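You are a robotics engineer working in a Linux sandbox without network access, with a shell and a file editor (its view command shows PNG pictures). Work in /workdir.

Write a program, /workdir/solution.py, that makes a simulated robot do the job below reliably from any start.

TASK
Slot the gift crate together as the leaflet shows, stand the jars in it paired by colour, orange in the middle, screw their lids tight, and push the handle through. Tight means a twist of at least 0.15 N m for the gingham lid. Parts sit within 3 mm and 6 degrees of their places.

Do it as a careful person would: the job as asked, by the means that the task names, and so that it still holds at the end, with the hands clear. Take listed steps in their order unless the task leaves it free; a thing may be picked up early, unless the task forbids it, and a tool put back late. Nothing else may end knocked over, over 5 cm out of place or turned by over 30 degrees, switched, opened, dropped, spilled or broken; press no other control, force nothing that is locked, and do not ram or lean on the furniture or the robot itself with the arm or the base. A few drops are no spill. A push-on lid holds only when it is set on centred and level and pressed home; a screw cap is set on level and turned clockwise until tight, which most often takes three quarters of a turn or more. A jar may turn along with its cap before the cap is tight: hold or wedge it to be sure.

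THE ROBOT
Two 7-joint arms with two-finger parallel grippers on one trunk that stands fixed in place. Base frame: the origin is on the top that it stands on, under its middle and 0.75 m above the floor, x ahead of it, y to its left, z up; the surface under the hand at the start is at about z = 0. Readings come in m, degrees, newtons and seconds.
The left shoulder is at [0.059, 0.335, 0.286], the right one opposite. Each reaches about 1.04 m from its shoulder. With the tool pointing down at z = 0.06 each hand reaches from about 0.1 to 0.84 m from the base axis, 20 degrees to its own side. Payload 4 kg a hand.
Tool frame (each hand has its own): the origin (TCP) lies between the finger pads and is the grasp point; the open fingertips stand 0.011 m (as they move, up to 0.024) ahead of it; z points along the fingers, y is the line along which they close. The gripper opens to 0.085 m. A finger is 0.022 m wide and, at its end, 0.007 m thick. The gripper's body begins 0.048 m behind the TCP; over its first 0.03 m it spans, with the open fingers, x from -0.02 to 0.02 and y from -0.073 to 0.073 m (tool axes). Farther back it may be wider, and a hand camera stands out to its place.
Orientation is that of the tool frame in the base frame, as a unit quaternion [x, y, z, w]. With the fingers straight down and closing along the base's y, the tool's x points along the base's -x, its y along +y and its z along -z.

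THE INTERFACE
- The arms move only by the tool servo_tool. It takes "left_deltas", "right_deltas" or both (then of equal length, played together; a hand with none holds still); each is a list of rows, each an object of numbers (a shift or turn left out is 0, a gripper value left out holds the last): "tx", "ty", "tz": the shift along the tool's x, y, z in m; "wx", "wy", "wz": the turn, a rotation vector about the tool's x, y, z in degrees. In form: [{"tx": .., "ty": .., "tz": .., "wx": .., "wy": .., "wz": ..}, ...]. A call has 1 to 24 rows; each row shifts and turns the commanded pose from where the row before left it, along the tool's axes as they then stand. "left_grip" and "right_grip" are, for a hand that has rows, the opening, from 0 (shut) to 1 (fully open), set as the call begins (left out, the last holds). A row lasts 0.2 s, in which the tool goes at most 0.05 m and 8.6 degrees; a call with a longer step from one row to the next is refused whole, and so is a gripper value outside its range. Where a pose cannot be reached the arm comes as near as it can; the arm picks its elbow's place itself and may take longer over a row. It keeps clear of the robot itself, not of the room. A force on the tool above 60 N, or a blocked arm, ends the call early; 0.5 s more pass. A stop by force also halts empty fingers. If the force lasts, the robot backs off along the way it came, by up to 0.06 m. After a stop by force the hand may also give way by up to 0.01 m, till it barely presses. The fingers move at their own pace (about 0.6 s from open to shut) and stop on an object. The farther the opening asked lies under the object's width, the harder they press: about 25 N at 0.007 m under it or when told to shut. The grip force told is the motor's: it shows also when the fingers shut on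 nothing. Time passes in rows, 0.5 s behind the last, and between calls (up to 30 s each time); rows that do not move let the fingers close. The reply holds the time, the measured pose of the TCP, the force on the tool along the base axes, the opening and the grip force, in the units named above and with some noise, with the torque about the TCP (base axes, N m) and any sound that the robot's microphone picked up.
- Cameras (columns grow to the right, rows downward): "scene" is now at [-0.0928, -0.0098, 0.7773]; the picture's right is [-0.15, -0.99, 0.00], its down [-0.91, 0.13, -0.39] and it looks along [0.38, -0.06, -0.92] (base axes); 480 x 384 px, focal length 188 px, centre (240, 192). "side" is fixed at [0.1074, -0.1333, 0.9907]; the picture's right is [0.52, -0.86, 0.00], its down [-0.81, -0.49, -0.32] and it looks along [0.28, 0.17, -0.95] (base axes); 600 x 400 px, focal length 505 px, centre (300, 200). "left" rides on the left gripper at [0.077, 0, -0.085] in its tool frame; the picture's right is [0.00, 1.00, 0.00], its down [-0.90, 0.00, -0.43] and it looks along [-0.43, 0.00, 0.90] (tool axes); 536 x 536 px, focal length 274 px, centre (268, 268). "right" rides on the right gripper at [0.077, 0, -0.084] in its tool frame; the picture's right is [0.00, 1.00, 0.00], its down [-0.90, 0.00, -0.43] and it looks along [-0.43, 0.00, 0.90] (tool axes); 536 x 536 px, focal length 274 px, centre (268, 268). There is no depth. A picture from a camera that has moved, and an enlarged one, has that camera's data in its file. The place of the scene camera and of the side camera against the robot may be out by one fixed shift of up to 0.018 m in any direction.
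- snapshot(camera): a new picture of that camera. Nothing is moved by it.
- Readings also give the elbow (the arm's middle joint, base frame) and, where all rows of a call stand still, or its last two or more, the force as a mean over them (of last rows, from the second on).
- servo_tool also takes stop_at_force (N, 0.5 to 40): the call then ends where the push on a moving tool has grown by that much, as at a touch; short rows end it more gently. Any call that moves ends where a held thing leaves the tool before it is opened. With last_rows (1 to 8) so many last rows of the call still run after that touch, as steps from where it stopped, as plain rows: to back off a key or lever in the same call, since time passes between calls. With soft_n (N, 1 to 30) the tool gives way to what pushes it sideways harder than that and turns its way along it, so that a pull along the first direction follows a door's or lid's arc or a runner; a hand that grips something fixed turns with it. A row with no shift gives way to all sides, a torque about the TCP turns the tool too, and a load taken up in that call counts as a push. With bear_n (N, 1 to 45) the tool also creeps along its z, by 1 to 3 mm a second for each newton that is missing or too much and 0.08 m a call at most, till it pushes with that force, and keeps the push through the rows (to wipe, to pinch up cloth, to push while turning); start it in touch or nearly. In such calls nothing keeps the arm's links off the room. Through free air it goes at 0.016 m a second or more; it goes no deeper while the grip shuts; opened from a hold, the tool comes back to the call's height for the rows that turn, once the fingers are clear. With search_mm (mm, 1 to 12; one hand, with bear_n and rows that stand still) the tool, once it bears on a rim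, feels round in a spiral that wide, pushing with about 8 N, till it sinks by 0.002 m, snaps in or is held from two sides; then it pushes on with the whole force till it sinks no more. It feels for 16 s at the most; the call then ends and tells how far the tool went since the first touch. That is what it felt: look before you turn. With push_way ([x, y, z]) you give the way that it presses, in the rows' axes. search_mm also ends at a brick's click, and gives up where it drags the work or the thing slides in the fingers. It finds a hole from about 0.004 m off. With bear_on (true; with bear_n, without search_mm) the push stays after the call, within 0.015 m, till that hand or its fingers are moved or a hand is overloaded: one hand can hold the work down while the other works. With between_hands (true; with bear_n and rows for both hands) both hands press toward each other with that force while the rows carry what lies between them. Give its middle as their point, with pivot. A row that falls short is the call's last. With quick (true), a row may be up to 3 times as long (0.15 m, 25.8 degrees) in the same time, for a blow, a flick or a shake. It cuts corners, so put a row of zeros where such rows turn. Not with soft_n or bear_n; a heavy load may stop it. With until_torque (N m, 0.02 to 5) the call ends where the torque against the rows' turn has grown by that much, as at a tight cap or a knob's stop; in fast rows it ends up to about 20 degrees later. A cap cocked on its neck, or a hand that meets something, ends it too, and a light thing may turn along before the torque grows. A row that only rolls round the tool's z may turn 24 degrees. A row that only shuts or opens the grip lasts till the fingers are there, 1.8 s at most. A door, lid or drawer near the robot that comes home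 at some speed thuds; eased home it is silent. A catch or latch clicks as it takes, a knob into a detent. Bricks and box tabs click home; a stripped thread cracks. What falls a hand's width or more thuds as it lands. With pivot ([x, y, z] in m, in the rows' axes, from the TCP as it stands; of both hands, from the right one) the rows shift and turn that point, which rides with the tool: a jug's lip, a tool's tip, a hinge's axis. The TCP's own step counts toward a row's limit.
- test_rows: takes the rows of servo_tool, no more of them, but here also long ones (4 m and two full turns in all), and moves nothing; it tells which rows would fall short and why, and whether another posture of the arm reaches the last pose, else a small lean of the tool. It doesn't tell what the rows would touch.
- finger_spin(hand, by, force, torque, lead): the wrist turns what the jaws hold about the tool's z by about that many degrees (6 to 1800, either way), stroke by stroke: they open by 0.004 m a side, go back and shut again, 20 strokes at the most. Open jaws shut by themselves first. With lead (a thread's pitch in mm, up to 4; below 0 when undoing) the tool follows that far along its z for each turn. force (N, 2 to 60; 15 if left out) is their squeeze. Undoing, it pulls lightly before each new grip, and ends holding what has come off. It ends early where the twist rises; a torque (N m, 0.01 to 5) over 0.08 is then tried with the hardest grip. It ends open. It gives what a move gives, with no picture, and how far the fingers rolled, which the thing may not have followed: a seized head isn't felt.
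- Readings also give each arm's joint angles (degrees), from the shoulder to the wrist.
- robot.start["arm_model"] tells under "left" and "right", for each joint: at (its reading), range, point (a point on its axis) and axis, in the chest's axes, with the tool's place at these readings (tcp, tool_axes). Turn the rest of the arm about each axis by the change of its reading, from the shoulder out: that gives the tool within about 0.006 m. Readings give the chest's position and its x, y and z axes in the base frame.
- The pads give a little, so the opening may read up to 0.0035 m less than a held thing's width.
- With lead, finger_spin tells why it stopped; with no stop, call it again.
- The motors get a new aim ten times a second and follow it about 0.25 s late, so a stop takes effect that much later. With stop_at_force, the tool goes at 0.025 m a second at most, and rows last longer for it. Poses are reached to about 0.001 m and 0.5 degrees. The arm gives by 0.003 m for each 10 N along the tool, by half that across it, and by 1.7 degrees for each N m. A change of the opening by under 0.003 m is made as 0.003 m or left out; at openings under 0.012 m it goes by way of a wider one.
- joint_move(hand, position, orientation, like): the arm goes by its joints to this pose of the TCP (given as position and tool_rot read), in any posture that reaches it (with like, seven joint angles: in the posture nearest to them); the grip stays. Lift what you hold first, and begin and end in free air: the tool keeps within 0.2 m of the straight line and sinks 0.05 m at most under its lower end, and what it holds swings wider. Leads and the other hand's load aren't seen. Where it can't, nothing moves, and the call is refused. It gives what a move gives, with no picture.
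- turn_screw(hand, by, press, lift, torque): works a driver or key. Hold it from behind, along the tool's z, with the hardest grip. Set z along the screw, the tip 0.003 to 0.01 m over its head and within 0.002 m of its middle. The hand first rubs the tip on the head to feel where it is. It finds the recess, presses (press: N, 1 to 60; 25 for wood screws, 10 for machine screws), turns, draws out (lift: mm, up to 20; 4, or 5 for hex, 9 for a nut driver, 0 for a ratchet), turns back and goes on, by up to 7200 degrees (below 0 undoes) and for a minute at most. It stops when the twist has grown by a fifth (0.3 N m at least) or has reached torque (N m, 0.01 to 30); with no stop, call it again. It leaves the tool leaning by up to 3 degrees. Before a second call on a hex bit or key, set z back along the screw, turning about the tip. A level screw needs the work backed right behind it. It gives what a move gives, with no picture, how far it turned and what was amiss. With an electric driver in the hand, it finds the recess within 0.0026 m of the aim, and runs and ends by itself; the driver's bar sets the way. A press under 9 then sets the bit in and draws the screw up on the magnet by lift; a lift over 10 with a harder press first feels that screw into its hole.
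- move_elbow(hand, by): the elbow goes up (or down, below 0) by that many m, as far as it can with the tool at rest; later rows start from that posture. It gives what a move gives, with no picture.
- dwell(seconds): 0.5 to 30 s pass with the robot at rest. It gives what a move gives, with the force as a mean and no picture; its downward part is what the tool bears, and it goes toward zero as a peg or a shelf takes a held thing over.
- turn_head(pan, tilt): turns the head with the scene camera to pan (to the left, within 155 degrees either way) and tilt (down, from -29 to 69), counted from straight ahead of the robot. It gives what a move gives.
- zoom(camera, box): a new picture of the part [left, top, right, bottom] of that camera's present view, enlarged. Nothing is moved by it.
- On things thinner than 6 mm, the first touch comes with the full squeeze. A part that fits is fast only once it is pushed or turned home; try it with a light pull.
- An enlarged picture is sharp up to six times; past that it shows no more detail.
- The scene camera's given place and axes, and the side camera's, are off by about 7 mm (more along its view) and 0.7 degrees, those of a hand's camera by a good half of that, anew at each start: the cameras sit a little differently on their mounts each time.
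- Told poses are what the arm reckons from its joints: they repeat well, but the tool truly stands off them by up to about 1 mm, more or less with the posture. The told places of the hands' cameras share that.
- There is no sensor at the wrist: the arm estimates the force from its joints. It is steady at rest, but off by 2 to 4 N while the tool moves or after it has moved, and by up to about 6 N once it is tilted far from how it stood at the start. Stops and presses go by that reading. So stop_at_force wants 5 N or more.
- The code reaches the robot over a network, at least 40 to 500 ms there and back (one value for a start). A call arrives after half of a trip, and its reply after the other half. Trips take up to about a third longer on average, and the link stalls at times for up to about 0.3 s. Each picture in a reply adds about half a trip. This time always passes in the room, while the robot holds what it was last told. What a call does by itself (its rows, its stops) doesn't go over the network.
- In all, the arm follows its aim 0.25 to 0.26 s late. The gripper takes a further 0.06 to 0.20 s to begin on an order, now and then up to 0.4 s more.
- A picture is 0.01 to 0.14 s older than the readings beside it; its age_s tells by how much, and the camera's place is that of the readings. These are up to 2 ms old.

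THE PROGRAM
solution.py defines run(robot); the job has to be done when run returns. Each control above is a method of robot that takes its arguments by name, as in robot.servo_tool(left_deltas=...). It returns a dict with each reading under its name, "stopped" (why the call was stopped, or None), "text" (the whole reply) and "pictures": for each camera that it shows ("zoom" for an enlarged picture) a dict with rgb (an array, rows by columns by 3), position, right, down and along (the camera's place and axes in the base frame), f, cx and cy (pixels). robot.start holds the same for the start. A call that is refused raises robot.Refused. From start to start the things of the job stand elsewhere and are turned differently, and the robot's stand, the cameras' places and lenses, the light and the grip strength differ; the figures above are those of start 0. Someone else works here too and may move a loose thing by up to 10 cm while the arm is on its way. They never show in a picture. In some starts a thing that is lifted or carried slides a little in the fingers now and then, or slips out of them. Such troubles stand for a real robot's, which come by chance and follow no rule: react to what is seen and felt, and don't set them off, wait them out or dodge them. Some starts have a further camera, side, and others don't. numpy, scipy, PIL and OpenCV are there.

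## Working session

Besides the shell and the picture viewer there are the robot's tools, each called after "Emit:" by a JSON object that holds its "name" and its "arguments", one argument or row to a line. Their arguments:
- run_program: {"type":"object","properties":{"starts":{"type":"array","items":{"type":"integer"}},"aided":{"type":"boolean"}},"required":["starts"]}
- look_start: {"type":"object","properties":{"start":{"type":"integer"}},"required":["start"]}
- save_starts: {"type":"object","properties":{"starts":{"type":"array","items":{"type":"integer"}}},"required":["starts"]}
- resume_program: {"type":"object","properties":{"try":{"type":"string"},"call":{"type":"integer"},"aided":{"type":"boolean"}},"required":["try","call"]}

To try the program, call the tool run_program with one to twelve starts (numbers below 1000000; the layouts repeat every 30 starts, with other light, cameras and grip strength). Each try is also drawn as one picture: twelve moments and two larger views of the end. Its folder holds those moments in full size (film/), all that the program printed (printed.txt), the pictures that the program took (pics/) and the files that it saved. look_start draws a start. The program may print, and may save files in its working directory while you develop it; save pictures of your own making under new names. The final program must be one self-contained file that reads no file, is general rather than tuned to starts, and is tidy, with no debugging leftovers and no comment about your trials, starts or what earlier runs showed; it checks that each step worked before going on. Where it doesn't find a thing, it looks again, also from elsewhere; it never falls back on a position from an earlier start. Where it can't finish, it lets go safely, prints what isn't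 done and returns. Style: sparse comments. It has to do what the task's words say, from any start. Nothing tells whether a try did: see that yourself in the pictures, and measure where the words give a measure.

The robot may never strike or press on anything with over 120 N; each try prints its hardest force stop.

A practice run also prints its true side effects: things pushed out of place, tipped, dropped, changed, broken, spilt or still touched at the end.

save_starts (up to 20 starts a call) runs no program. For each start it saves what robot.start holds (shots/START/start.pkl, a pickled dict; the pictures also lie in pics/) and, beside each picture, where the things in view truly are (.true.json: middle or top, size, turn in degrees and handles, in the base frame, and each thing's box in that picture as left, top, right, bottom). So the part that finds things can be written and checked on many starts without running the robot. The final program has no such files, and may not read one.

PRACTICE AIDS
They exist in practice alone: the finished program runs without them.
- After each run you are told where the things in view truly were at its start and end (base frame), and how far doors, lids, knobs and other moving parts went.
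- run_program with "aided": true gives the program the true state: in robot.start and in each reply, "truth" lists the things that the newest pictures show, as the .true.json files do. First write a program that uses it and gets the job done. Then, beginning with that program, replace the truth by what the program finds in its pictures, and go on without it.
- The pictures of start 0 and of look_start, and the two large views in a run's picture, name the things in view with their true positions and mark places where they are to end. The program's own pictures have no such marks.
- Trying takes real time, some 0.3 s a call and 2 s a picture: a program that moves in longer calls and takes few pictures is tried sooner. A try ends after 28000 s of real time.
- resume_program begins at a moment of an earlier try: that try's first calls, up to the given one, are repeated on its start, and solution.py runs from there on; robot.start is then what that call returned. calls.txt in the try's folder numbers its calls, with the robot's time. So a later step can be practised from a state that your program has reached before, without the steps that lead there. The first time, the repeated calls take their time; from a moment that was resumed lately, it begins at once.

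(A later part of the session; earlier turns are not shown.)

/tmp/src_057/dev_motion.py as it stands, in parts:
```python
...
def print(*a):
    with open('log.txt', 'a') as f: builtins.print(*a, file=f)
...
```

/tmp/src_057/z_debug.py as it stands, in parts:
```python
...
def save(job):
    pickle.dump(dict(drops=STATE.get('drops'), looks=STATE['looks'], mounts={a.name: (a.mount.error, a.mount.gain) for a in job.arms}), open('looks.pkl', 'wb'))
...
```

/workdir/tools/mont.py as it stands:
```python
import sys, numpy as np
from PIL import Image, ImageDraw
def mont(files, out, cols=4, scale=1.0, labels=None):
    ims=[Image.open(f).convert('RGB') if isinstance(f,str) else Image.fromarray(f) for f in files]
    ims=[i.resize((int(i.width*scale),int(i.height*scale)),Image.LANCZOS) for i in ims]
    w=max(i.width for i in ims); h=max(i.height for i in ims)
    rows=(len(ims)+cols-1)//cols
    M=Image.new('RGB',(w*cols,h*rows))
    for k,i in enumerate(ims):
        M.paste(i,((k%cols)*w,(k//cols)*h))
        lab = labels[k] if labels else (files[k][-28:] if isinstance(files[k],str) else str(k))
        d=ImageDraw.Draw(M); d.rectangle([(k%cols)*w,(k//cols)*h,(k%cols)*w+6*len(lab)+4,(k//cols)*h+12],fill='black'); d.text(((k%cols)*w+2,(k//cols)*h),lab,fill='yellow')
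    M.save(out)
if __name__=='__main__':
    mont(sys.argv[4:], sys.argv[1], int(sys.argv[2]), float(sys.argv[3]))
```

```bash
cd /workdir && sed -n 135,180p src/c_find.py; sed -n 295,400p src/c_find.py; sed -n 462,545p src/c_find.py
```

```text
        return inside.mean() > 0.15


class Crate:
    """The plates that stand in the crate so far, as one model."""

    def __init__(self, parts):
        self.parts, self.tint = parts, shade

    def edges(self, view, T):
        found = []
        for number, part in enumerate(self.parts):
            points, halves, sign, _ = part.model.edges(view, T @ part.seat)
            seen = view.sees(points, [(other.model, T @ other.seat) for other in self.parts if other is not part])
            found.append((points[seen], halves[seen], sign[seen], np.full(seen.sum(), number)))
        return [np.concatenate(column) for column in zip(*found)]

    def likeliest(self, views, T, places, others, count):
        """Of these places and yaws near the pose T, the ones that lay most edges on edges."""
        merit = np.zeros(len(places))
        for view in views:
            points, halves = self.edges(view, T)[:2]
            seen = view.sees(points, others)
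            if seen.any():
                normal = unit((view.project(points + halves) - view.project(points - halves))[seen, ::-1] * [1, -1])
                local, image = apply(inverse(T), points[seen]), cv2.GaussianBlur(view.layer(shade), (0, 0), 2)
                pixels = np.array([view.project(apply(pose([*place[:2], 0], rot('z', yaw)), local))
                                   for place, yaw in places])
                step = sample(image, pixels + 1.5 * normal) - sample(image, pixels - 1.5 * normal)
                merit += np.sqrt(np.linalg.norm(step, axis=2)).sum(1)
        return [places[k] for k in np.argsort(-merit)[:count]]


class Rummage:
    """A search for a thing that may lie any way round, by the edges that the known things do not explain."""

    def __init__(self, room, views, centre, half, known):
        self.room, self.views, self.centre, self.half, self.known = room, views, centre, half, known
        self.free, self.grain = {}, {}
        for view in views:
            self.free[view] = view.uncovered.copy()
            for thing in known:
                points, halves = thing.model.edges(view, thing.T)[:2]
                seen = view.sees(points, room.nearby(thing.model, thing.T, [thing]))
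                ends = view.project(points[seen, None] + halves[seen, None] * [[-1.5], [1.5]])
                cv2.polylines(self.free[view], list(ends.round().astype(np.int32)), False, 0, 3)
    def __init__(self, views, base):
        self.frame = pose([*base[:2, 3], 0], rot('z', wrap(heading(base[:3, 0]) - 90, 180)))
        self.things = [Thing(BASE, base)]
        self.things[0].seat = base_pose(0, 0, 90)
        self.centre, self.half = np.r_[base[0, 3] + 0.05, base[1, 3]], np.array([0.3, 0.46])
        chart = Chart(views, self.centre, self.half + [0.08, 0], lambda _: MAT, 3 * MM)
        outline = largest_patch(chart.mean(BLUE)[..., 0] > 0.45)
        if outline is None:
            raise Trouble('the tray is not to be seen')
        middle, size, angle = cv2.minAreaRect((chart.low + outline * chart.cell).astype(np.float32))
        self.tray, self.tray_half = pose([*middle, 0], rot('z', angle)), (np.array(size) + chart.cell) / 2 + 7 * MM
        self.leaflet = self.find_leaflet(views)
        self.fixtures = [Thing(Solid([box((-1, 1), (-1, 1), (-0.1, 0))]), np.eye(4)),
                         Thing(Solid([box(*np.outer(self.tray_half, (-1, 1)), (-0.1, MAT - 0.5 * MM))]), self.tray)]
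        self.fixtures += [self.leaflet] if self.leaflet else []

    def find_leaflet(self, views):
        chart = Chart(views, self.centre + [0.22, 0], (0.14, 0.38), lambda _: 0.0, 2 * MM)
        white = (chart.mean(WHITE)[..., 0] > 0.4) & (self.beyond_tray(chart.points) > 0)
        outline = largest_patch(cv2.morphologyEx(white.astype(np.uint8), cv2.MORPH_OPEN, np.ones((2, 2))))
        if outline is None or np.ptp(outline[:, 1]) * chart.cell < 0.15:
            return None
        points = chart.low + outline * chart.cell
        depths = [(points @ rot('z', yaw)[:2, :2], yaw) for yaw in np.arange(-25, 25, 0.5)]
        local, yaw = max(depths, key=lambda entry: np.sum(entry[0][:, 0] < np.percentile(entry[0][:, 0], 2) + 3 * MM))
        front = np.percentile(local[:, 0], 2)
        foot = local[local[:, 0] < front + 0.012, 1]
        tent = [(x, y, z) for y in (foot.min(), foot.max())
                for x, z in ((front, 0), (front + 0.115, 0.28), (front + 0.25, 0))]
        return Thing(Solid([tent]), pose(R=rot('z', yaw)))

    def beyond_tray(self, points):
        local = (points[..., :2] - self.tray[:2, 3]) @ self.tray[:2, :2]
        return (np.abs(local) - self.tray_half).max(-1)

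    def floor(self, points, ease=0.012):
        return MAT * np.clip(0.5 - self.beyond_tray(points) / (2 * ease), 0, 1)

    def over_base(self, thing):
        return BASE.distance(apply(inverse(self.things[0].T), [[*thing.place[:2], MAT + 6 * MM]]))[0] < 0

    def threaded(self, thing):
        """True for a handle that passes through a hole."""
        holes = [apply(end.T, END.hole) for end in self.things if end.model is END and end.seat is not None]
        return thing.model is HANDLE and HANDLE.distance(apply(inverse(thing.T), holes)).min() < -1 * MM

    def others(self, *but):
        return [(thing.model, thing.T) for thing in self.things if thing not in but]

    def guesses(self, model, lying, whole, views, centre, half, known):
        """Poses worth testing; each entry lists the turns that one place may have."""
        def chart(height, cell=1.5 * MM):
            return Chart(views, centre, half, lambda points: self.floor(points) + height, cell, () if whole else known)

        def at(place, height, yaws, R=np.eye(3)):
            return [pose([*place[:2], self.floor(place) + height], rot('z', yaw) @ R) for yaw in yaws]

        def patches(chart, tint, radius, count):
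            return chart.peaks(cv2.GaussianBlur(chart.mean(tint), (0, 0), radius / chart.cell), 0.018, count)

        def bars(height, length, width, count, R, under=0.0):
            return [[shifted(at(place, height - under, [yaw], R)[0], rot('z', yaw)[:, 0] * slide * MM)
                     for slide in slides]
                    for place, yaw in chart(height).rectangles(length, width, count * (2 - whole), whole)]

        many, slides = 12 if np.prod(half) > 0.03 else 5, [0] if whole else range(-18, 19, 6)
        if model is JAR:
            tops = chart(47.4 * MM)
            return [at(p, 26 * MM, range(0, 90, 10)) for p in tops.peaks(tops.discs(16.4 * MM), 0.018, many + 2)]
        if model is LID:
            return [at(p, 5.5 * MM, [0]) for p in patches(chart(8 * MM, 2 * MM), reddish, 0.011, 2 * many)]
        if model is HANDLE:
            return bars((14 * MM, 6 * MM)[lying], HANDLE.height, 12 * MM, many // 2, rot('y', 90))
        if model is END and not lying:
            charts = [chart(z, 2 * MM) for z in (0.118, 0.08, 0.04)]
            green = np.prod([cv2.GaussianBlur(level.mean(GREEN), (0, 0), 3) for level in charts], axis=0)
            return [at(p, 63 * MM, range(0, 180, 6)) for p in charts[0].peaks(green, 0.018, many // 2 + 2)]
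        if model is END:
            return [[T @ pose([0, 0, 0.014]) for T in at(p, 4 * MM, range(0, 360, 8), rot('x', 90))]
                    for p in patches(chart(8 * MM, 3 * MM), GREEN, 0.03, 3)]
        if lying:
            return [[T @ pose(R=rot('y', turn)) for T in poses] for turn in (0, 180)
                    for poses in bars(8 * MM, model.length, model.height, many // 2, rot('x', 90), 4 * MM)]
        return bars(model.height, model.length, 8 * MM, many, np.eye(3), model.height / 2)

    def nearby(self, model, T, but, within=0.04):
        return [(m, P) for m, P in self.others(*but)
                if np.linalg.norm(P[:2, 3] - T[:2, 3]) < m.reach + model.reach + within]

    def measure(self, model, T, views, but=(), enough=0.0, count=4):
        """Fit a model near a pose, on the views that show it best."""
        views, near = best_views(views, apply(T, model.corners[::3]), count), self.nearby(model, T, but)
        thing = Thing(model, *best_fit(looks_of(model, T, views), T, views, (4.5, 4.5, 4.5, 8, 8, 8), near, T[:3, :3],
                                       enough))
        if looks_of(model, T, views) is LID and thing.score > 0.25:
            thing.T, thing.score = fit_checks(thing.T, views, (3, 3, 4, 10, 10, 3), near)
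        if model is HANDLE:
            thing.T = x_up(thing.T)
        else:
            self.settle(thing, views, near)
        self.judge(thing, views)
        return thing

    def measure_seated(self, thing, views, seat):
        """Measure a part that should stand level at a seat. A lid's checks repeat, so a far fit counts less."""
        if thing.model is LID:
                thing.T, thing.score = T, max(score, thing.score)

    def search(self, model, views, count, centre=None, half=None, but=(), thorough=True):
        """Look for so many more things of this kind than the room holds. Returns the best fits, some doubtful."""
        centre, half = (self.centre, self.half) if centre is None else (centre, np.array([half, half]))
        known = [thing for thing in self.things if thing not in but]
        tried = []
        passes = {JAR: 1, LID: 1, END: 2}.get(model, 2 + 2 * thorough)
        for lying, whole in ((0, True), (1, True), (0, False), (1, False))[:passes]:
            fresh = []
            for poses in self.guesses(model, lying, whole, views, centre, half,
                                      known + distinct(tried, known, 0.7, count) + self.fixtures[2:]):
                guess = Thing(model, poses[0])
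                if not any(guess.overlaps(thing) for thing in known if thing.model is not BASE):
                    if len(poses) > 1:
                        best = best_views(views, apply(guess.T, model.corners[::3]), 3)
                        guess.T = max(poses, key=lambda T: fit(model, T, best, (4, 4, 1, 1, 1, 3), reach=(4,))[1])
                    fresh.append(self.measure(model, guess.T, views, but))
            tried += [thing if thing.score > 0.72 else self.measure(model, thing.T, views, but, 0.72)
                      for thing in distinct(fresh, known, 0.25, count + 1)]
            if len(distinct(tried, known, 0.7, count)) == count:
                break
        LOG.extend((model.name, 0, t.place.round(3), round(t.score, 2), t.jam, t.T) for t in tried)  # dbg
        return distinct(tried, known, 0.3, count + 2)

    def rummage(self, model, views, centre, half=0.2):
        """The best fits for a thing that may have tumbled near a place."""
        guesses = Rummage(self, views, centre[:2], half, self.things).guesses(model, 14)
        fits = sorted((self.measure(model, T, views, count=7) for T in guesses), key=lambda thing: -thing.score)
        rough = distinct(fits, self.things, 0.25, 4)
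        rough += [thing for thing in fits[:4] if thing not in rough and thing.score > 0.25 and fits[0].score < 0.7]
        return distinct([self.measure(model, thing.T, views, (), 0.72, 7) for thing in rough], self.things, 0.3, 4)

    def track(self, thing, views):
        """Measure a loose thing again, or find it nearby if it was moved. Forgets a thing that isn't found."""
        seen = self.measure(thing.model, thing.T, views, [thing], 0.72)
        if thing.model is JAR and (seen.score < 0.7 or seen.T[2, 2] < -0.7):
            # An upright jar's shoulder can pass for the foot of one that stands on its head.
            seen = max([seen, *self.search(JAR, views, 1, thing.place[:2], 0.04, [thing])],
                       key=lambda jar: jar.score + jar.T[2, 2] / 20)
        if seen.score < SURE or seen.jam != thing.jam:
            found = self.search(thing.model, views[-1:], 2, thing.place[:2], 0.16, [thing])
            seen = next((other for other in found if other.score > SURE and other.jam == thing.jam), None)
        if seen:
            thing.T, thing.score = seen.T, seen.score
        else:
            self.things.remove(thing)
        return seen is not None

    def fit_crate(self, views):
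        """The crate's frame as these views show it, or None."""
        crate = Crate([thing for thing in self.things if thing.seat is not None and isinstance(thing.model, Plate)])

        def fit_from(place, yaw):
            return fit(crate, pose([*place[:2], 0], rot('z', yaw)), views, (4, 4, 1.5, 0.2, 0.2, 2),
                       (8, 5, 3, 2, 1.5, 1.5), self.others(*crate.parts))

        yaw = heading(self.frame[:3, 0])
        frame, score = fit_from(self.frame[:2, 3], yaw)
        if score < 0.6:
            chart = Chart(views, self.frame[:2, 3], (0.24, 0.24), lambda _: MAT + BASE.thickness, 2 * MM)
            starts = [(place, yaw + wrap(turn - 90 - yaw, 180))
                      for place, turn in chart.rectangles(BASE.length, BASE.height, 4)]
            for shifts, turns in ((4, 3), (11, 12)):
                near = [(self.frame[:3, 3] + [0.004 * x, 0.004 * y, 0], yaw + 2.5 * turn)
                        for x, y, turn in product(*[range(-count, count + 1) for count in (shifts, shifts, turns)])]
                starts += crate.likeliest(views, self.frame, near, self.others(*crate.parts), 6)
                frame, score = max([(frame, score)] + [fit_from(*start) for start in starts],
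                                   key=lambda found: found[1])
                if score > 0.5:
                    break
                starts = []
        trace('crate', score, frame)  # dbg
        return frame if score > 0.45 else None

    def track_crate(self, views):
        frame = self.fit_crate(views)
        if frame is None:
            return False
        self.frame = lowered(frame, 0.0, views)
        for thing in self.things:
            if thing.seat is not None:
                thing.T = self.frame @ thing.seat
        return True
```

```bash
cd /workdir && sed -n 76,126p src/c_find.py; cat tools/det.py; grep -n "^BASE" -A4 src/a_geom.py; sed -n '/^def fit(/,/^def best_fit/p' src/b_fit.py; ls runs/057_start173/pics | sort -n | head -30 | tr '\n' ' '; head -24 runs/057_start173/calls.txt | tr '\n' ';'
```

```text
def base_pose(x, y, yaw, z=MAT + BASE.thickness / 2):
    return pose([x, y, z], rot('z', yaw) @ rot('x', 90))


def find_base(view, centre, half):
    chart = Chart([view], centre, half, lambda _: MAT + BASE.thickness, 2 * MM)
    fits = [fit(BASE, base_pose(*place, yaw), [view], (8, 8, 8, 3, 3, 4), reach=(first, 6, 4, 2.5, 1.5, 1.5))
            for place, yaw in chart.rectangles(BASE.length, BASE.height, 3) for first in (6, 14)]
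    return max(fits + [(None, 0.0)], key=lambda found: found[1])


def calibrate(views, rough):
    """Find the camera's true seat and white balance from several views of the base, and the base's pose."""
    mount, corners = views[0].mount, box((-0.1, 0.1), (0.006,), (-0.07, 0.07))
    views = [view for view in views if view.sees(apply(rough, corners)).sum() >= 3]

    def misses(x):
        mount.error = pose(x[:3], spin(x[3:6]))
        points = apply(base_pose(*x[6:]), corners)
        return np.concatenate([x[:3] * 60, x[3:6] * 30]
                              + [(view.project(points) - seen).ravel() for view, seen in sightings])

    x = np.r_[np.zeros(6), rough[:2, 3], heading(rough[:3, 0])]
    for least in (0.7, 0.8):
        sightings = []
        for view in views:
            T, score = find_base(view, rough[:2, 3], (0.15, 0.15))
            if score > least:
                turned = pose(R=rot('y', 0 if T[:3, 0] @ rough[:3, 0] > 0 else 180))
                sightings.append((view, view.project(apply(T @ turned, corners))))
        if len(sightings) < 4:
            return rough, 0.0
        x = least_squares(misses, x, x_scale='jac', loss='soft_l1', f_scale=0.5).x
        misses(x)
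    T, score = fit(BASE, base_pose(*x[6:]), views, (5, 5, 0.3, 0.1, 0.1, 2), reach=(3, 2, 1.5, 1.5), mount=mount)
    beside = apply(T, box((-0.135, -0.12, 0.12, 0.135), (-0.006,), np.linspace(-0.06, 0.06, 7)))
    felt = np.vstack([sample(view.rgb, view.project(beside[view.sees(beside)])) for view in views])
    gain = np.array([118, 140, 160]) / np.median(felt, axis=0)
    mount.gain = (gain / gain.max()).astype(np.float32)
    return T, score


class Thing:
    """Something on the table. Once it is part of the crate, seat is its pose in the crate's frame."""

    def __init__(self, model, T, score=1.0):
        self.model, self.T, self.score = model, T, score
        self.jam = self.seat = None
        self.tries = self.misses = 0

    @property
import sys, time; sys.path.insert(0,'tools')
from dev import *
def setup(run):
    allv=[]; Ts=[]
    for hand in ('left','right'):
        views=load_views(run,hand); rough,q=find_base(views[1 if '012' in run else 5],(0.33,0),(0.25,0.22)); T,q=calibrate(views,rough); allv+=views; Ts.append(T)
        print(hand,(T[:3,3]*1000).round(1),round(q,2),views[0].mount.gain,end=' ')
    print()
    return allv,Room(allv,Ts[0])
NAME={'end':'crate end','side':'crate side','handle':'crate handle'}
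if __name__=='__main__':
  ims=[]
  for run in sys.argv[1:]:
    s=int(run.split('start')[1]); t0=time.time(); print('==',s)
    views,room=setup(run); tr=truth(s)
    print('tray',room.tray[:2,3],room.tray_half,round(heading(room.tray[:3,0]),1),'card',room.leaflet and (room.leaflet.model.corners[[0,3],:2].ravel(),round(heading(room.leaflet.T[:3,0]),1)))
    for model,n in ((END,2),(SIDE,2),(HANDLE,1),(LONG,1),(SHORT,2),(JAR,6),(LID,6)):
        t=time.time(); LOG.clear(); f=[x for x in room.search(model,views,n)[:n] if x.score>0.55]; room.things+=f; out=[]
        for th in f:
            c=[x for x in tr if model.name in x['name']]; x=min(c,key=lambda x:np.linalg.norm(x['centre']-th.place)); d=np.linalg.norm(x['centre']-th.place)*1000
            per={'jar':90}.get(model.name,180)
            dy=wrap(heading(th.T[:3,0])-x['yaw'],per) if model not in (LID,HANDLE) else 0
            bad=(model is not LID and d>4) or (th.jam and th.jam not in x['name']) or abs(dy)>7
            out.append('%.2f'%th.score+(' t%.0f'%tl if 3<(tl:=angle_between(th.T[:3,2],UP)) and model is not HANDLE else '')+(' !!d%.1f y%.0f T%d %s'%(d,dy,x['tilt'],th.place.round(3)) if bad else ''))
        rej=[l for l in LOG if not any(Thing(model,l[5]).overlaps(th) for th in room.things)]
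        print(' ',model.name,'MISSING' if len(f)<n else '',' | '.join(out),'  best false',(lambda l:'%s %.2f'%(l[2],l[3]))(max(rej,key=lambda l:l[3])) if rej else None,'%.1fs'%(time.time()-t))
    ch=Chart(views,room.centre,room.half,lambda p:room.floor(p)+0.008); im=np.clip(ch.mean(lambda rgb: rgb),0,255).astype(np.uint8).copy()
    for th in room.things+room.fixtures[1:]:
        for p in th.model.pieces:
            u=((apply(th.T,p)[:,:2]-ch.low)/ch.cell)[:,::-1]; cv2.polylines(im,[cv2.convexHull(u.astype(np.int32))],True,(0,0,0),1)
    ims.append(im[::-1,::-1])
  mont(ims,'v/m%s.png'%sys.argv[1][-2:],3)
403:BASE = Plate('base', [panel(-79.5, 79.5, -70, 70), *both_sides(panel(88.5, 100, -70, 70)),
404-                      *both_sides(panel(79.5, 88.5, 20.5, 70)), *both_sides(panel(79.5, 88.5, -70, -20.5))], 12.0)
405-
406-JAR = Jar()
407-LID = Round('lid', [np.vstack([ring(21.3, -5.5, 24), ring(21.3, 3.7, 24), ring(20, 5.5, 24)])], redness, 1,
def fit(model, T, views, free, reach=(6, 4, 2.5, 1.5, 1.5), others=(), axes=np.eye(3), mount=None):
    """Refine a pose on edges. free: expected error along and about the axes, in mm and degrees.

    Bright faces bloom into dark ones by some part of a pixel, which is fitted along, as is the seat of a given mount.
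    Returns the pose and the share of edges that agree with it."""
    sigma = np.maximum(np.r_[np.array(free[:3]) * MM, np.radians(free[3:]), 0.6], 1e-7)
    if mount:
        sigma = np.r_[sigma, [5 * MM] * 3, [0.01] * 3]
    start, T, bloom = T, T.copy(), 0.0
    for pixels in reach:
        found = [(view, find_edges(view, model, T, pixels, others)) for view in views]
        found = [(view, e, apply(inverse(T), e['points'])) for view, e in found if e]
        if not found:
            return T, 0.0
        for _ in range(3):
            state = np.r_[(T[:3, 3] - start[:3, 3]) @ axes, spin_of(T[:3, :3] @ start[:3, :3].T) @ axes, bloom]
            if mount:
                state = np.r_[state, mount.error[:3, 3], spin_of(mount.error[:3, :3])]
            normal, push = np.diag(sigma ** -2), -state / sigma ** 2
            for view, e, local in found:
                frame, points = view.frame, apply(T, local)
                seen = apply(inverse(frame), points)
                miss = ((view.project(points) - e['target']) * e['normal']).sum(1) - bloom * e['brighter']
                pull = np.c_[e['normal'], -(e['normal'] * seen[:, :2]).sum(1) / seen[:, 2]] * view.f / seen[:, 2:]
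                world = pull @ frame[:3, :3].T
                J = np.c_[world @ axes, np.cross(points - T[:3, 3], world) @ axes, -e['brighter']]
                if mount:
                    J = np.c_[J, -pull, -np.cross(seen, pull)]
                weight = e['weight'] / (1 + (miss / (0.3 * pixels)) ** 2) ** 2 / (0.4 * pixels) ** 2
                normal, push = normal + J.T @ (J * weight[:, None]), push - J.T @ (miss * weight)
            step = np.linalg.solve(normal, push)
            T, bloom = pose(T[:3, 3] + axes @ step[:3], spin(axes @ step[3:6]) @ T[:3, :3]), bloom + step[6]
            if mount:
                mount.error = mount.error @ pose(step[7:10], spin(step[10:]))
    return T, agreement(model, T, views, others)


def best_fit(model, T, views, free, others=(), axes=np.eye(3), enough=0.8):
000_left.json 000_left.png 000_right.json 000_right.png 000_scene.json 000_scene.png 000_side.json 000_side.png 005_left.json 005_left.png 008_left.json 008_left.png 010_left.json 010_left.png 013_left.json 013_left.png 015_left.json 015_left.png 018_left.json 018_left.png 020_left.json 020_left.png 023_left.json 023_left.png 025_left.json 025_left.png 027_left.json 027_left.png 030_left.json 030_left.png 1 3.6 s servo_tool;2 7.2 s servo_tool;3 10.9 s servo_tool;4 11.0 s snapshot;5 14.5 s servo_tool;6 14.5 s snapshot;7 16.8 s servo_tool;8 16.8 s snapshot;9 19.9 s servo_tool;10 19.9 s snapshot;11 23.3 s servo_tool;12 23.4 s snapshot;13 25.6 s servo_tool;14 25.7 s snapshot;15 29.1 s servo_tool;16 29.2 s snapshot;17 34.4 s servo_tool;18 34.5 s snapshot;19 36.7 s servo_tool;20 36.8 s snapshot;21 38.2 s servo_tool;22 38.3 s snapshot;23 41.9 s servo_tool;24 42.0 s snapshot;
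```

```bash
cd /workdir && cat tools/dev.py | head -60; python3 - <<'EOF'
from PIL import Image
import glob
fs=sorted(glob.glob('runs/057_start173/pics/0[0-6]*_*.png'))
fs=[f for f in fs if '/000_' not in f][:24]
print([f.split('/')[-1] for f in fs])
W=Image.new('RGB',(6*268,4*268))
for i,f in enumerate(fs): W.paste(Image.open(f).resize((268,268)),(i%6*268,i//6*268))
W.save('v/m.png')
EOF
```

```text
import sys, glob, json, pickle, os, re
sys.path.insert(0,'/workdir/tools')
import numpy as np, cv2
from util import load, save
from mont import mont
np.set_printoptions(precision=4, suppress=True, linewidth=170)
for f in sorted(glob.glob('/workdir/src/[a-c]_*.py')):
    exec(compile(open(f).read(), f, 'exec'))
def start_mount(run, hand):
    s=int(run.split('start')[-1].strip('/'))
    pic=load(f'{run}/pics/000_{hand}')
    d=pickle.load(open(f'/workdir/shots/{s%30}/start.pkl','rb'))
    tool=pose(d[hand+'_position'],Rotation.from_quat(d[hand+'_tool_rot']).as_matrix())
    pic=load(f'/workdir/shots/{s%30}/pics/000_{hand}')
    v=View(pic,Mount(),tool,0.085)
    return inverse(tool)@v.told
def load_views(run, hand, mount=None, opening=0.085):
    mount=mount or Mount(); M=start_mount(run,hand); out=[]
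    for f in sorted(glob.glob(f'{run}/pics/*_{hand}.png'))[1:]:
        v=View(load(f),mount,None,opening); v.tool=v.told@inverse(M); v.file=f; out.append(v)
    return out
def draw(view, items, scale=2, reach=2.0, crop=None, others=()):
    im=cv2.resize(view.rgb.astype(np.uint8),None,fx=scale,fy=scale,interpolation=cv2.INTER_CUBIC)
    S=lambda u:tuple(np.round(((u+0.5)*scale-0.5)*16).astype(int))
    allp=[]
    for model,T in items:
        P,H,_,_=model.edges(view,T)
        if not len(P): continue
        k=view.sees(P,others)
        for p,h in zip(P[k],H[k]):
            cv2.line(im,S(view.project(p-h)),S(view.project(p+h)),(0,255,0),1,cv2.LINE_AA,4)
        allp.append(view.project(P))
    if crop and allp:
        u=(np.vstack(allp)*scale); c=np.clip((u.min(0)+u.max(0))/2,crop/2,np.array(im.shape[1::-1])-crop/2).astype(int)
        im=im[c[1]-crop//2:c[1]+crop//2,c[0]-crop//2:c[0]+crop//2]
    return im
def draw_solid(im, view, solid, T, scale=2, col=(0,255,255)):
    for p in solid.pieces:
        P=apply(T,p)
        if (apply(inverse(view.frame),P)[:,2]<0.005).any(): continue
        h=cv2.convexHull(((view.project(P)+0.5)*scale-0.5).astype(np.float32))
        cv2.polylines(im,[np.round(h*16).astype(np.int32)],True,col,1,cv2.LINE_AA,4)
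    return im
def truth(s):
    seen={}
    for f in glob.glob(f'/workdir/shots/{s%30}/pics/*.true.json'):
        for t in json.load(open(f))['things']: seen[(t['name'],tuple(t['centre']))]=t
    return list(seen.values())
['005_left.png', '008_left.png', '010_left.png', '013_left.png', '015_left.png', '018_left.png', '020_left.png', '023_left.png', '025_left.png', '027_left.png', '030_left.png', '032_left.png', '036_right.png', '039_right.png', '041_right.png', '044_right.png', '046_right.png', '049_right.png', '052_right.png', '054_right.png', '056_right.png', '059_right.png', '061_right.png', '066_left.png']
```

View /workdir/v/m.png

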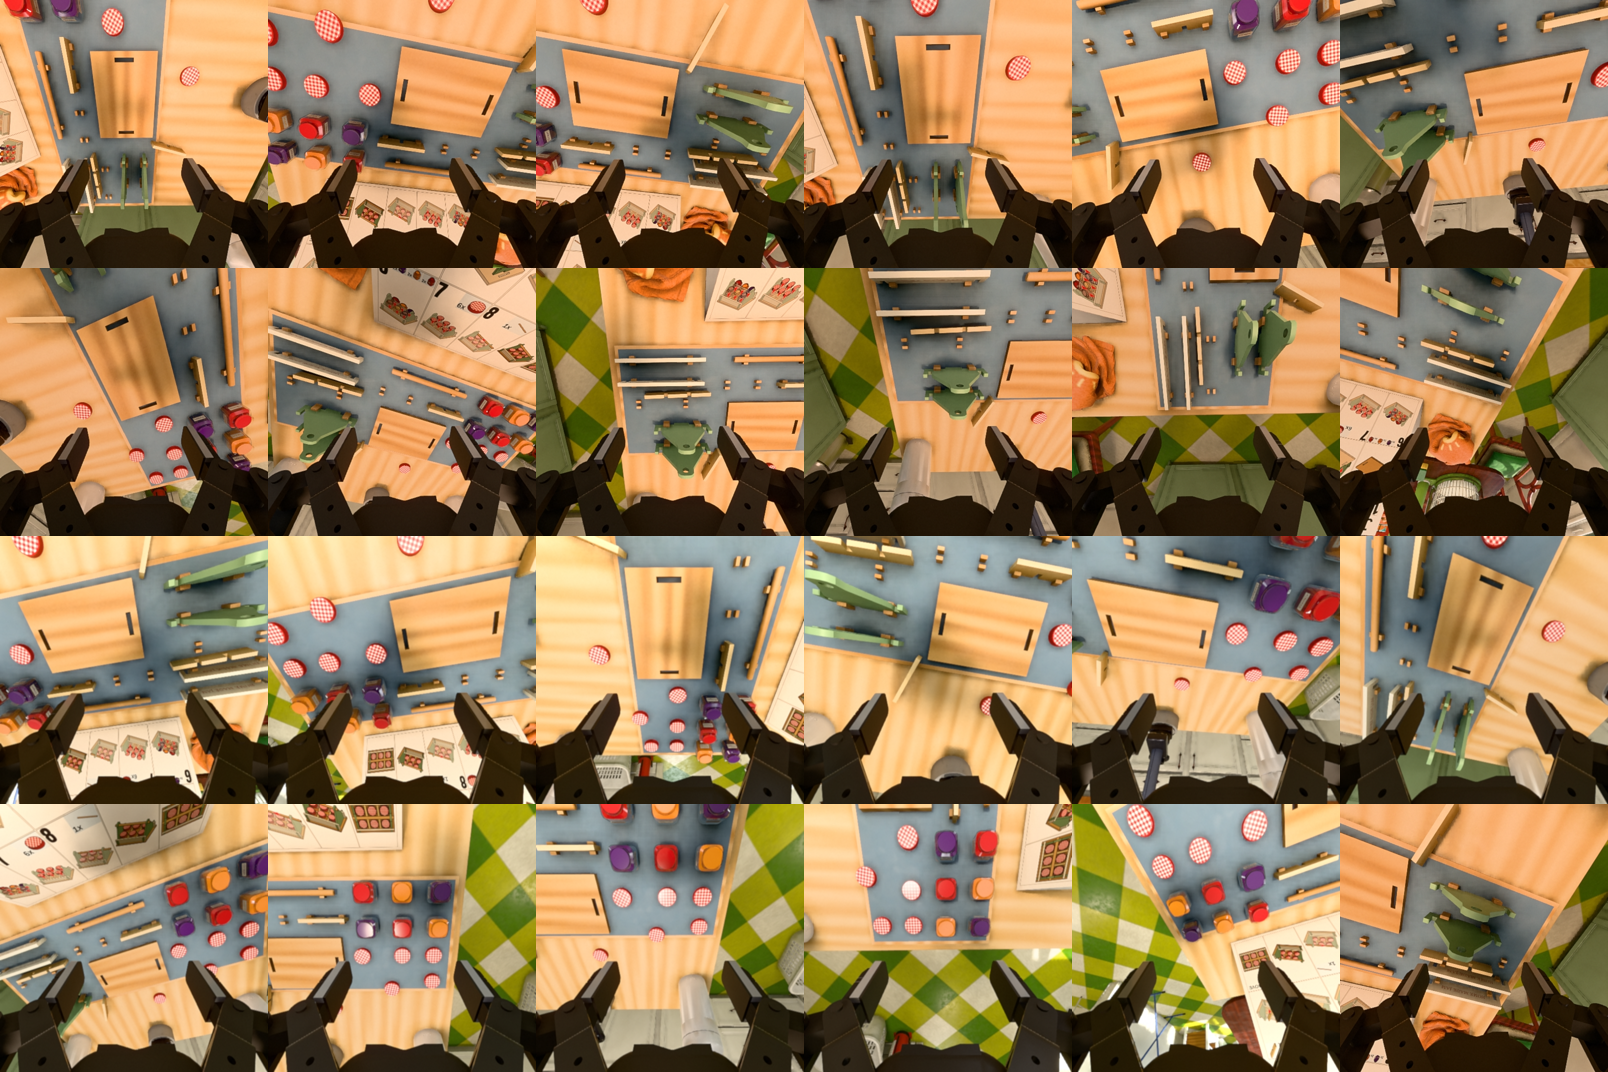

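```bash
cd /workdir && python3 - <<'EOF'
from PIL import Image, ImageDraw
import glob
fs=sorted(glob.glob('runs/057_start173/pics/*_*.png'))
fs=[f for f in fs if '/000_' not in f][23:47]
W=Image.new('RGB',(6*268,4*268))
for i,f in enumerate(fs):
    im=Image.open(f).resize((268,268)); ImageDraw.Draw(im).text((100,250),f.split('/')[-1],fill=(255,255,255)); W.paste(im,(i%6*268,i//6*268))
W.save('v/m.png')
EOF
sed -n 585,645p src/f_job.py; sed -n 800,905p src/f_job.py
```

```text
            trace('dislodge', arm.name, start, way)  # dbg
            self.failures.append((arm, tool))
            self.park(arm.other)
            self.travel(arm, self.hover(arm, start, 0), 0)
            if not arm.feel(start):
                arm.feel(moved(start, way * 0.035))
            trace('pushed to', arm.stance)  # dbg
            arm.move(moved(arm.stance, UP * 0.01 - way * 0.003), arm.backed(0.08), step=0.015)

    def fetch(self, step, attempt):
        """Take a part for this step, looking at it closely first."""
        thing = min(self.find(step),
                    key=lambda thing: thing.tries + (thing.score < 0.62) - 4 * self.room.over_base(thing))
        thing.tries += 1
        arm, grasp, hover = self.plan(step, thing)
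        views = []
        for _ in range(7):
            if not views or views[-1].mount is not arm.mount:
                views = [self.view_of(arm, thing.place,
                                      hover[3] + np.r_[np.roll([70, -70, 110, -110, 35, -35], -attempt), 0])]
            elif len(views) > 1 and close_to(frame_of(hover), frame_of(arm.stance), 0.02, 16):
                break
            else:
                self.travel(arm, hover, grasp.entry)
                views.append(arm.look())
            before = thing.T
            if not self.room.track(thing, views[-3:]):
                self.lost = thing.place
                raise Trouble(f'the {step.name} is not where it was')
            compare('seen', thing)  # dbg
            if not close_to(before, thing.T, 0.012, 180):
                views = views[-1:]
            self.check_neighbours(thing, views)
            arm, grasp, hover = self.plan(step, thing, views, (arm, frame_of(hover)))
        else:
            raise Trouble(f'the {step.name} was not seen well enough')
        self.travel(arm, hover, grasp.entry)
        self.grip(arm, thing, grasp)
        if not self.room.threaded(thing):
            self.lift(arm)
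        return arm

    def check_neighbours(self, thing, views):
        for other in list(self.room.things):
            if other.seat is None and other is not thing and np.linalg.norm(other.place - thing.place) < 0.16:
                in_sight = views[-1].sees(apply(other.T, other.model.corners), self.room.others(other))
                if in_sight.mean() > 0.85 and len(views) == 1:
                    self.room.track(other, views)
                    trace('lost neighbour', other.model.name, other.place) if other not in self.room.things else 0  # dbg

    def grip(self, arm, thing, grasp):
        """Come in along the fingers and shut them on the thing."""
        goal, start = arm.stance_for(thing.T @ grasp.G), arm.stance
        blocked = all(arm.feel(goal, force=force) and np.linalg.norm(arm.tool[:3, 3] - goal[:3]) > 1.5 * MM
                      for force in (7, 5.5))
        if not blocked:
            in_hand = inverse(grasp.G)
            in_hand[[0, 2], 3] = (inverse(arm.tool) @ thing.T)[[0, 2], 3]
            arm.shut()
            trace('grip', thing.model.name, arm.opening, grasp.width)  # dbg
            if grasp.width - 3.5 * MM < arm.opening < grasp.widest:
                    self.regroup(step, attempt)
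                if step.thing is None:
                    arm = next((arm for arm in self.arms if arm.held), None) or self.fetch(step, attempt)
                    (self.thread_handle if step.model is HANDLE else self.fit_part)(arm, step)
                if step.model is LID:
                    self.tighten(step)
                elif step.model is HANDLE:
                    self.centre_handle(step)
                step.done = True
                return
            except (Trouble, self.robot.Refused) as trouble:
                print(f'{step.name}: {trouble}')
                trace('TROUBLE', trouble)  # dbg
                self.rise()
        raise Trouble(f'the {step.name} would not go in')

    def rise(self):
        """After a mishap: draw both hands up, and forget a thing that has left the fingers."""
        for arm in self.arms:
            if arm.held and not arm.holds():
                self.lost = arm.held.place
                self.room.things.remove(arm.held)
                arm.held = None
            if arm.stance[2] < 0.25:
                if not arm.held:
                    arm.attempt(arm.stance, arm.stance, opening=max(arm.asked, arm.opening + 6 * MM * (arm.asked == 0)))
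                arm.attempt(arm.backed(0.05), step=0.015)
                arm.attempt(np.r_[arm.stance[:2], max(arm.stance[2], 0.25), arm.stance[3:]], step=0.025)

    def regroup(self, step, attempt):
        """Have a free hand find the crate again from high up. Now and then set the part down and start afresh."""
        for arm in self.arms:
            if arm.held and attempt % 3 == 2:
                self.put_down(arm)
                self.lost = (self.room.frame @ step.seat)[:3, 3]
        arm = min(self.arms, key=lambda arm: (arm.held is not None, arm.parked()))
        self.park(arm.other)
        self.find_crate(self.view_of(arm, self.room.frame[:3, 3], arm.side * (np.array([40, 90, 0]) + 30 * attempt),
                                     0.36, high=5))
        if arm.other.held:
            self.park(arm)

    def fit_part(self, arm, step):
        """Put the held thing in its seat, let go and check it."""
        thing = arm.held
        planner = Planner(self.room, thing, self.goals(step))
        if planner.goal(arm) is None:
            arm = self.hand_over(arm, planner)
        goal = planner.goal(arm)
        if goal is None:
            raise Trouble(f'no room for the hand at the {step.name}\'s seat')
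        lowering = Lowering(self, arm, step, inverse(self.room.frame) @ goal)
        if step.model in (JAR, LID):
            self.skim(arm, lowering.above(30))
        if step.model is LID:
            lowering.set_lid()
        else:
            lowering.set_part()
        arm.let_go(arm.grasp.release)
        arm.move(self.hover(arm, arm.stance, arm.opening), step=0.02)
        if not self.sits_in(arm, thing, lowering.seat):
            raise Trouble(f'the {step.name} is not in its place')
        self.adopt(step, thing)

    def adopt(self, step, thing):
        """Note that a thing is now part of the crate."""
        step.thing = thing
        if step.model is LID:
            step.turned = -wrap(heading(step.under.thing.seat[:3, 0]), 90)
        self.room.seat(thing, thing.T if step.model in (JAR, LID) else self.room.frame @ step.seat, step.seat[2, 3])

    def sits_in(self, arm, thing, seat):
        """Measure a part that was let go: a plate from two sides, and any part from more if that leaves doubt."""
        arm.move(arm.stance)
        views = [arm.look()]
        for turn in (70, 110, None):
            self.find_crate(views[-1])
            if len(views) > 1 or not isinstance(thing.model, Plate):
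                seen = self.room.measure_seated(thing, views, seat)
                compare('placed %.2f' % seen.score, seen)  # dbg
                limits = {JAR: (4 * MM, 12), LID: (5 * MM, 12)}.get(thing.model, (3 * MM, 6))
                if seen.score > 0.5 and close_to(seen.T, self.room.frame @ seat, *limits):
                    thing.T = seen.T
                    return True
            if turn:
                views.append(self.view_of(arm, thing.place,
                                          arm.stance[3] + np.array([turn, -turn, 180 - turn, turn - 180]), pitch=8))
        thing.T = self.room.measure(thing.model, thing.T, views, [thing], 0.72).T
        return False

    # Lids

    def stroke_range(self, arm, lid, jar):
        """The widest yaws between which the open hand can sweep round a lid with the lid in view."""
        place, top = lid.place + UP * (tip_reach(LID_WIDTH) - 1 * MM), lid.place + ring(4 * MM, LID.height / 2, 4)
        around = self.room.nearby(LID, lid.T, [lid, jar], 0.1)

        def fits(yaw):
            tool = pose(place, facing(yaw))
            return (arm.reaches(np.r_[place, yaw, 0, 0], 0)
                    and not hidden(top, apply(tool, arm.camera[:3, 3]), around).any()
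                    and all(gap(hand(LID_RELEASE), tool, model, T, 1 * MM) > 0.3 * MM for model, T in around))

        yaws = heading(place - arm.shoulder) + arm.side * 160 + np.arange(-150, 151, 3)
        spans = np.flatnonzero(np.diff(np.r_[0, [fits(yaw) for yaw in yaws], 0])).reshape(-1, 2)
        trace('spans', arm.name, [(yaws[a].round(), yaws[b - 1].round()) for a, b in spans])  # dbg
```

View /workdir/v/m.png

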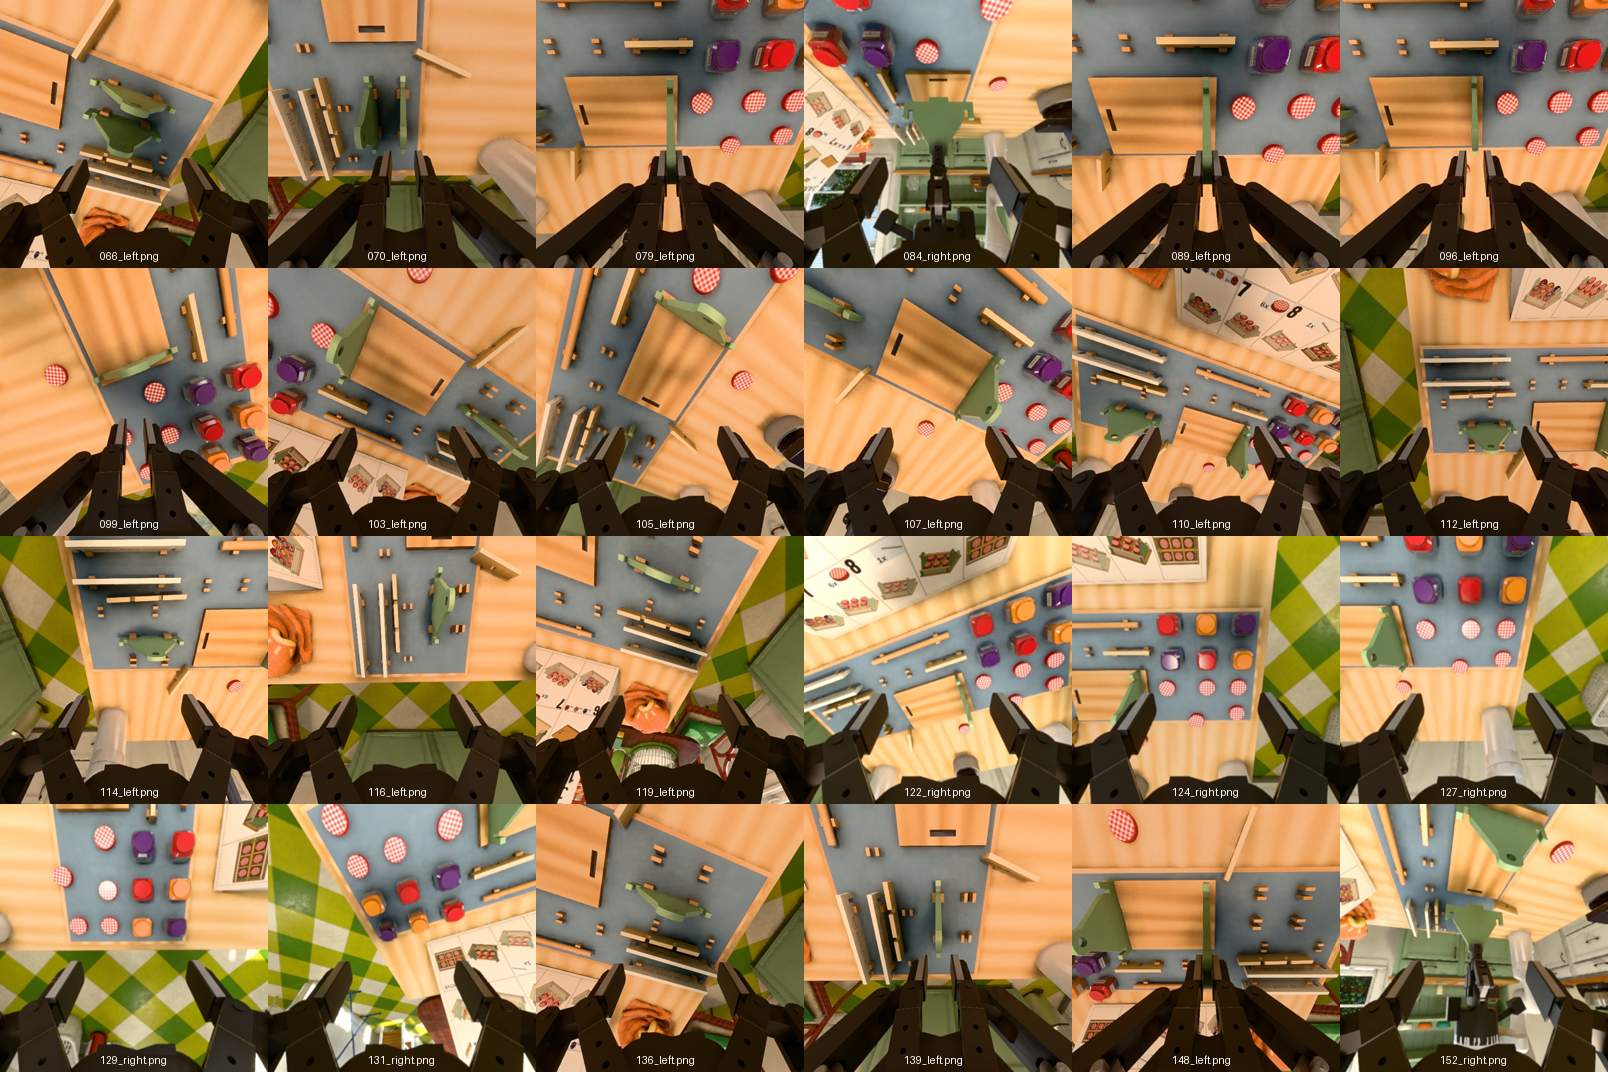

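```bash
cd /workdir && python3 - <<'EOF'
from PIL import Image, ImageDraw
import glob
fs=sorted(glob.glob('runs/057_start173/pics/*_*.png'))
fs=[f for f in fs if '/000_' not in f][47:]
print(len(fs))
W=Image.new('RGB',(6*268,5*268))
for i,f in enumerate(fs[:30]):
    im=Image.open(f).resize((268,268)); ImageDraw.Draw(im).text((100,250),f.split('/')[-1],fill=(255,255,255)); W.paste(im,(i%6*268,i//6*268))
W.save('v/m.png')
EOF
cat runs/057_start173/printed.txt | head; ls runs/057_start173
```

```text
30
side: the crate is not where it was
side: the crate is not where it was
side: the crate is not where it was
side: the crate is not where it was
side: the crate is not where it was
side: the crate is not where it was
side: the crate is not where it was
side: the crate is not where it was
side: the crate is not where it was
side: the crate is not where it was
calls.txt
film
film.png
pics
printed.txt
solution.py
```

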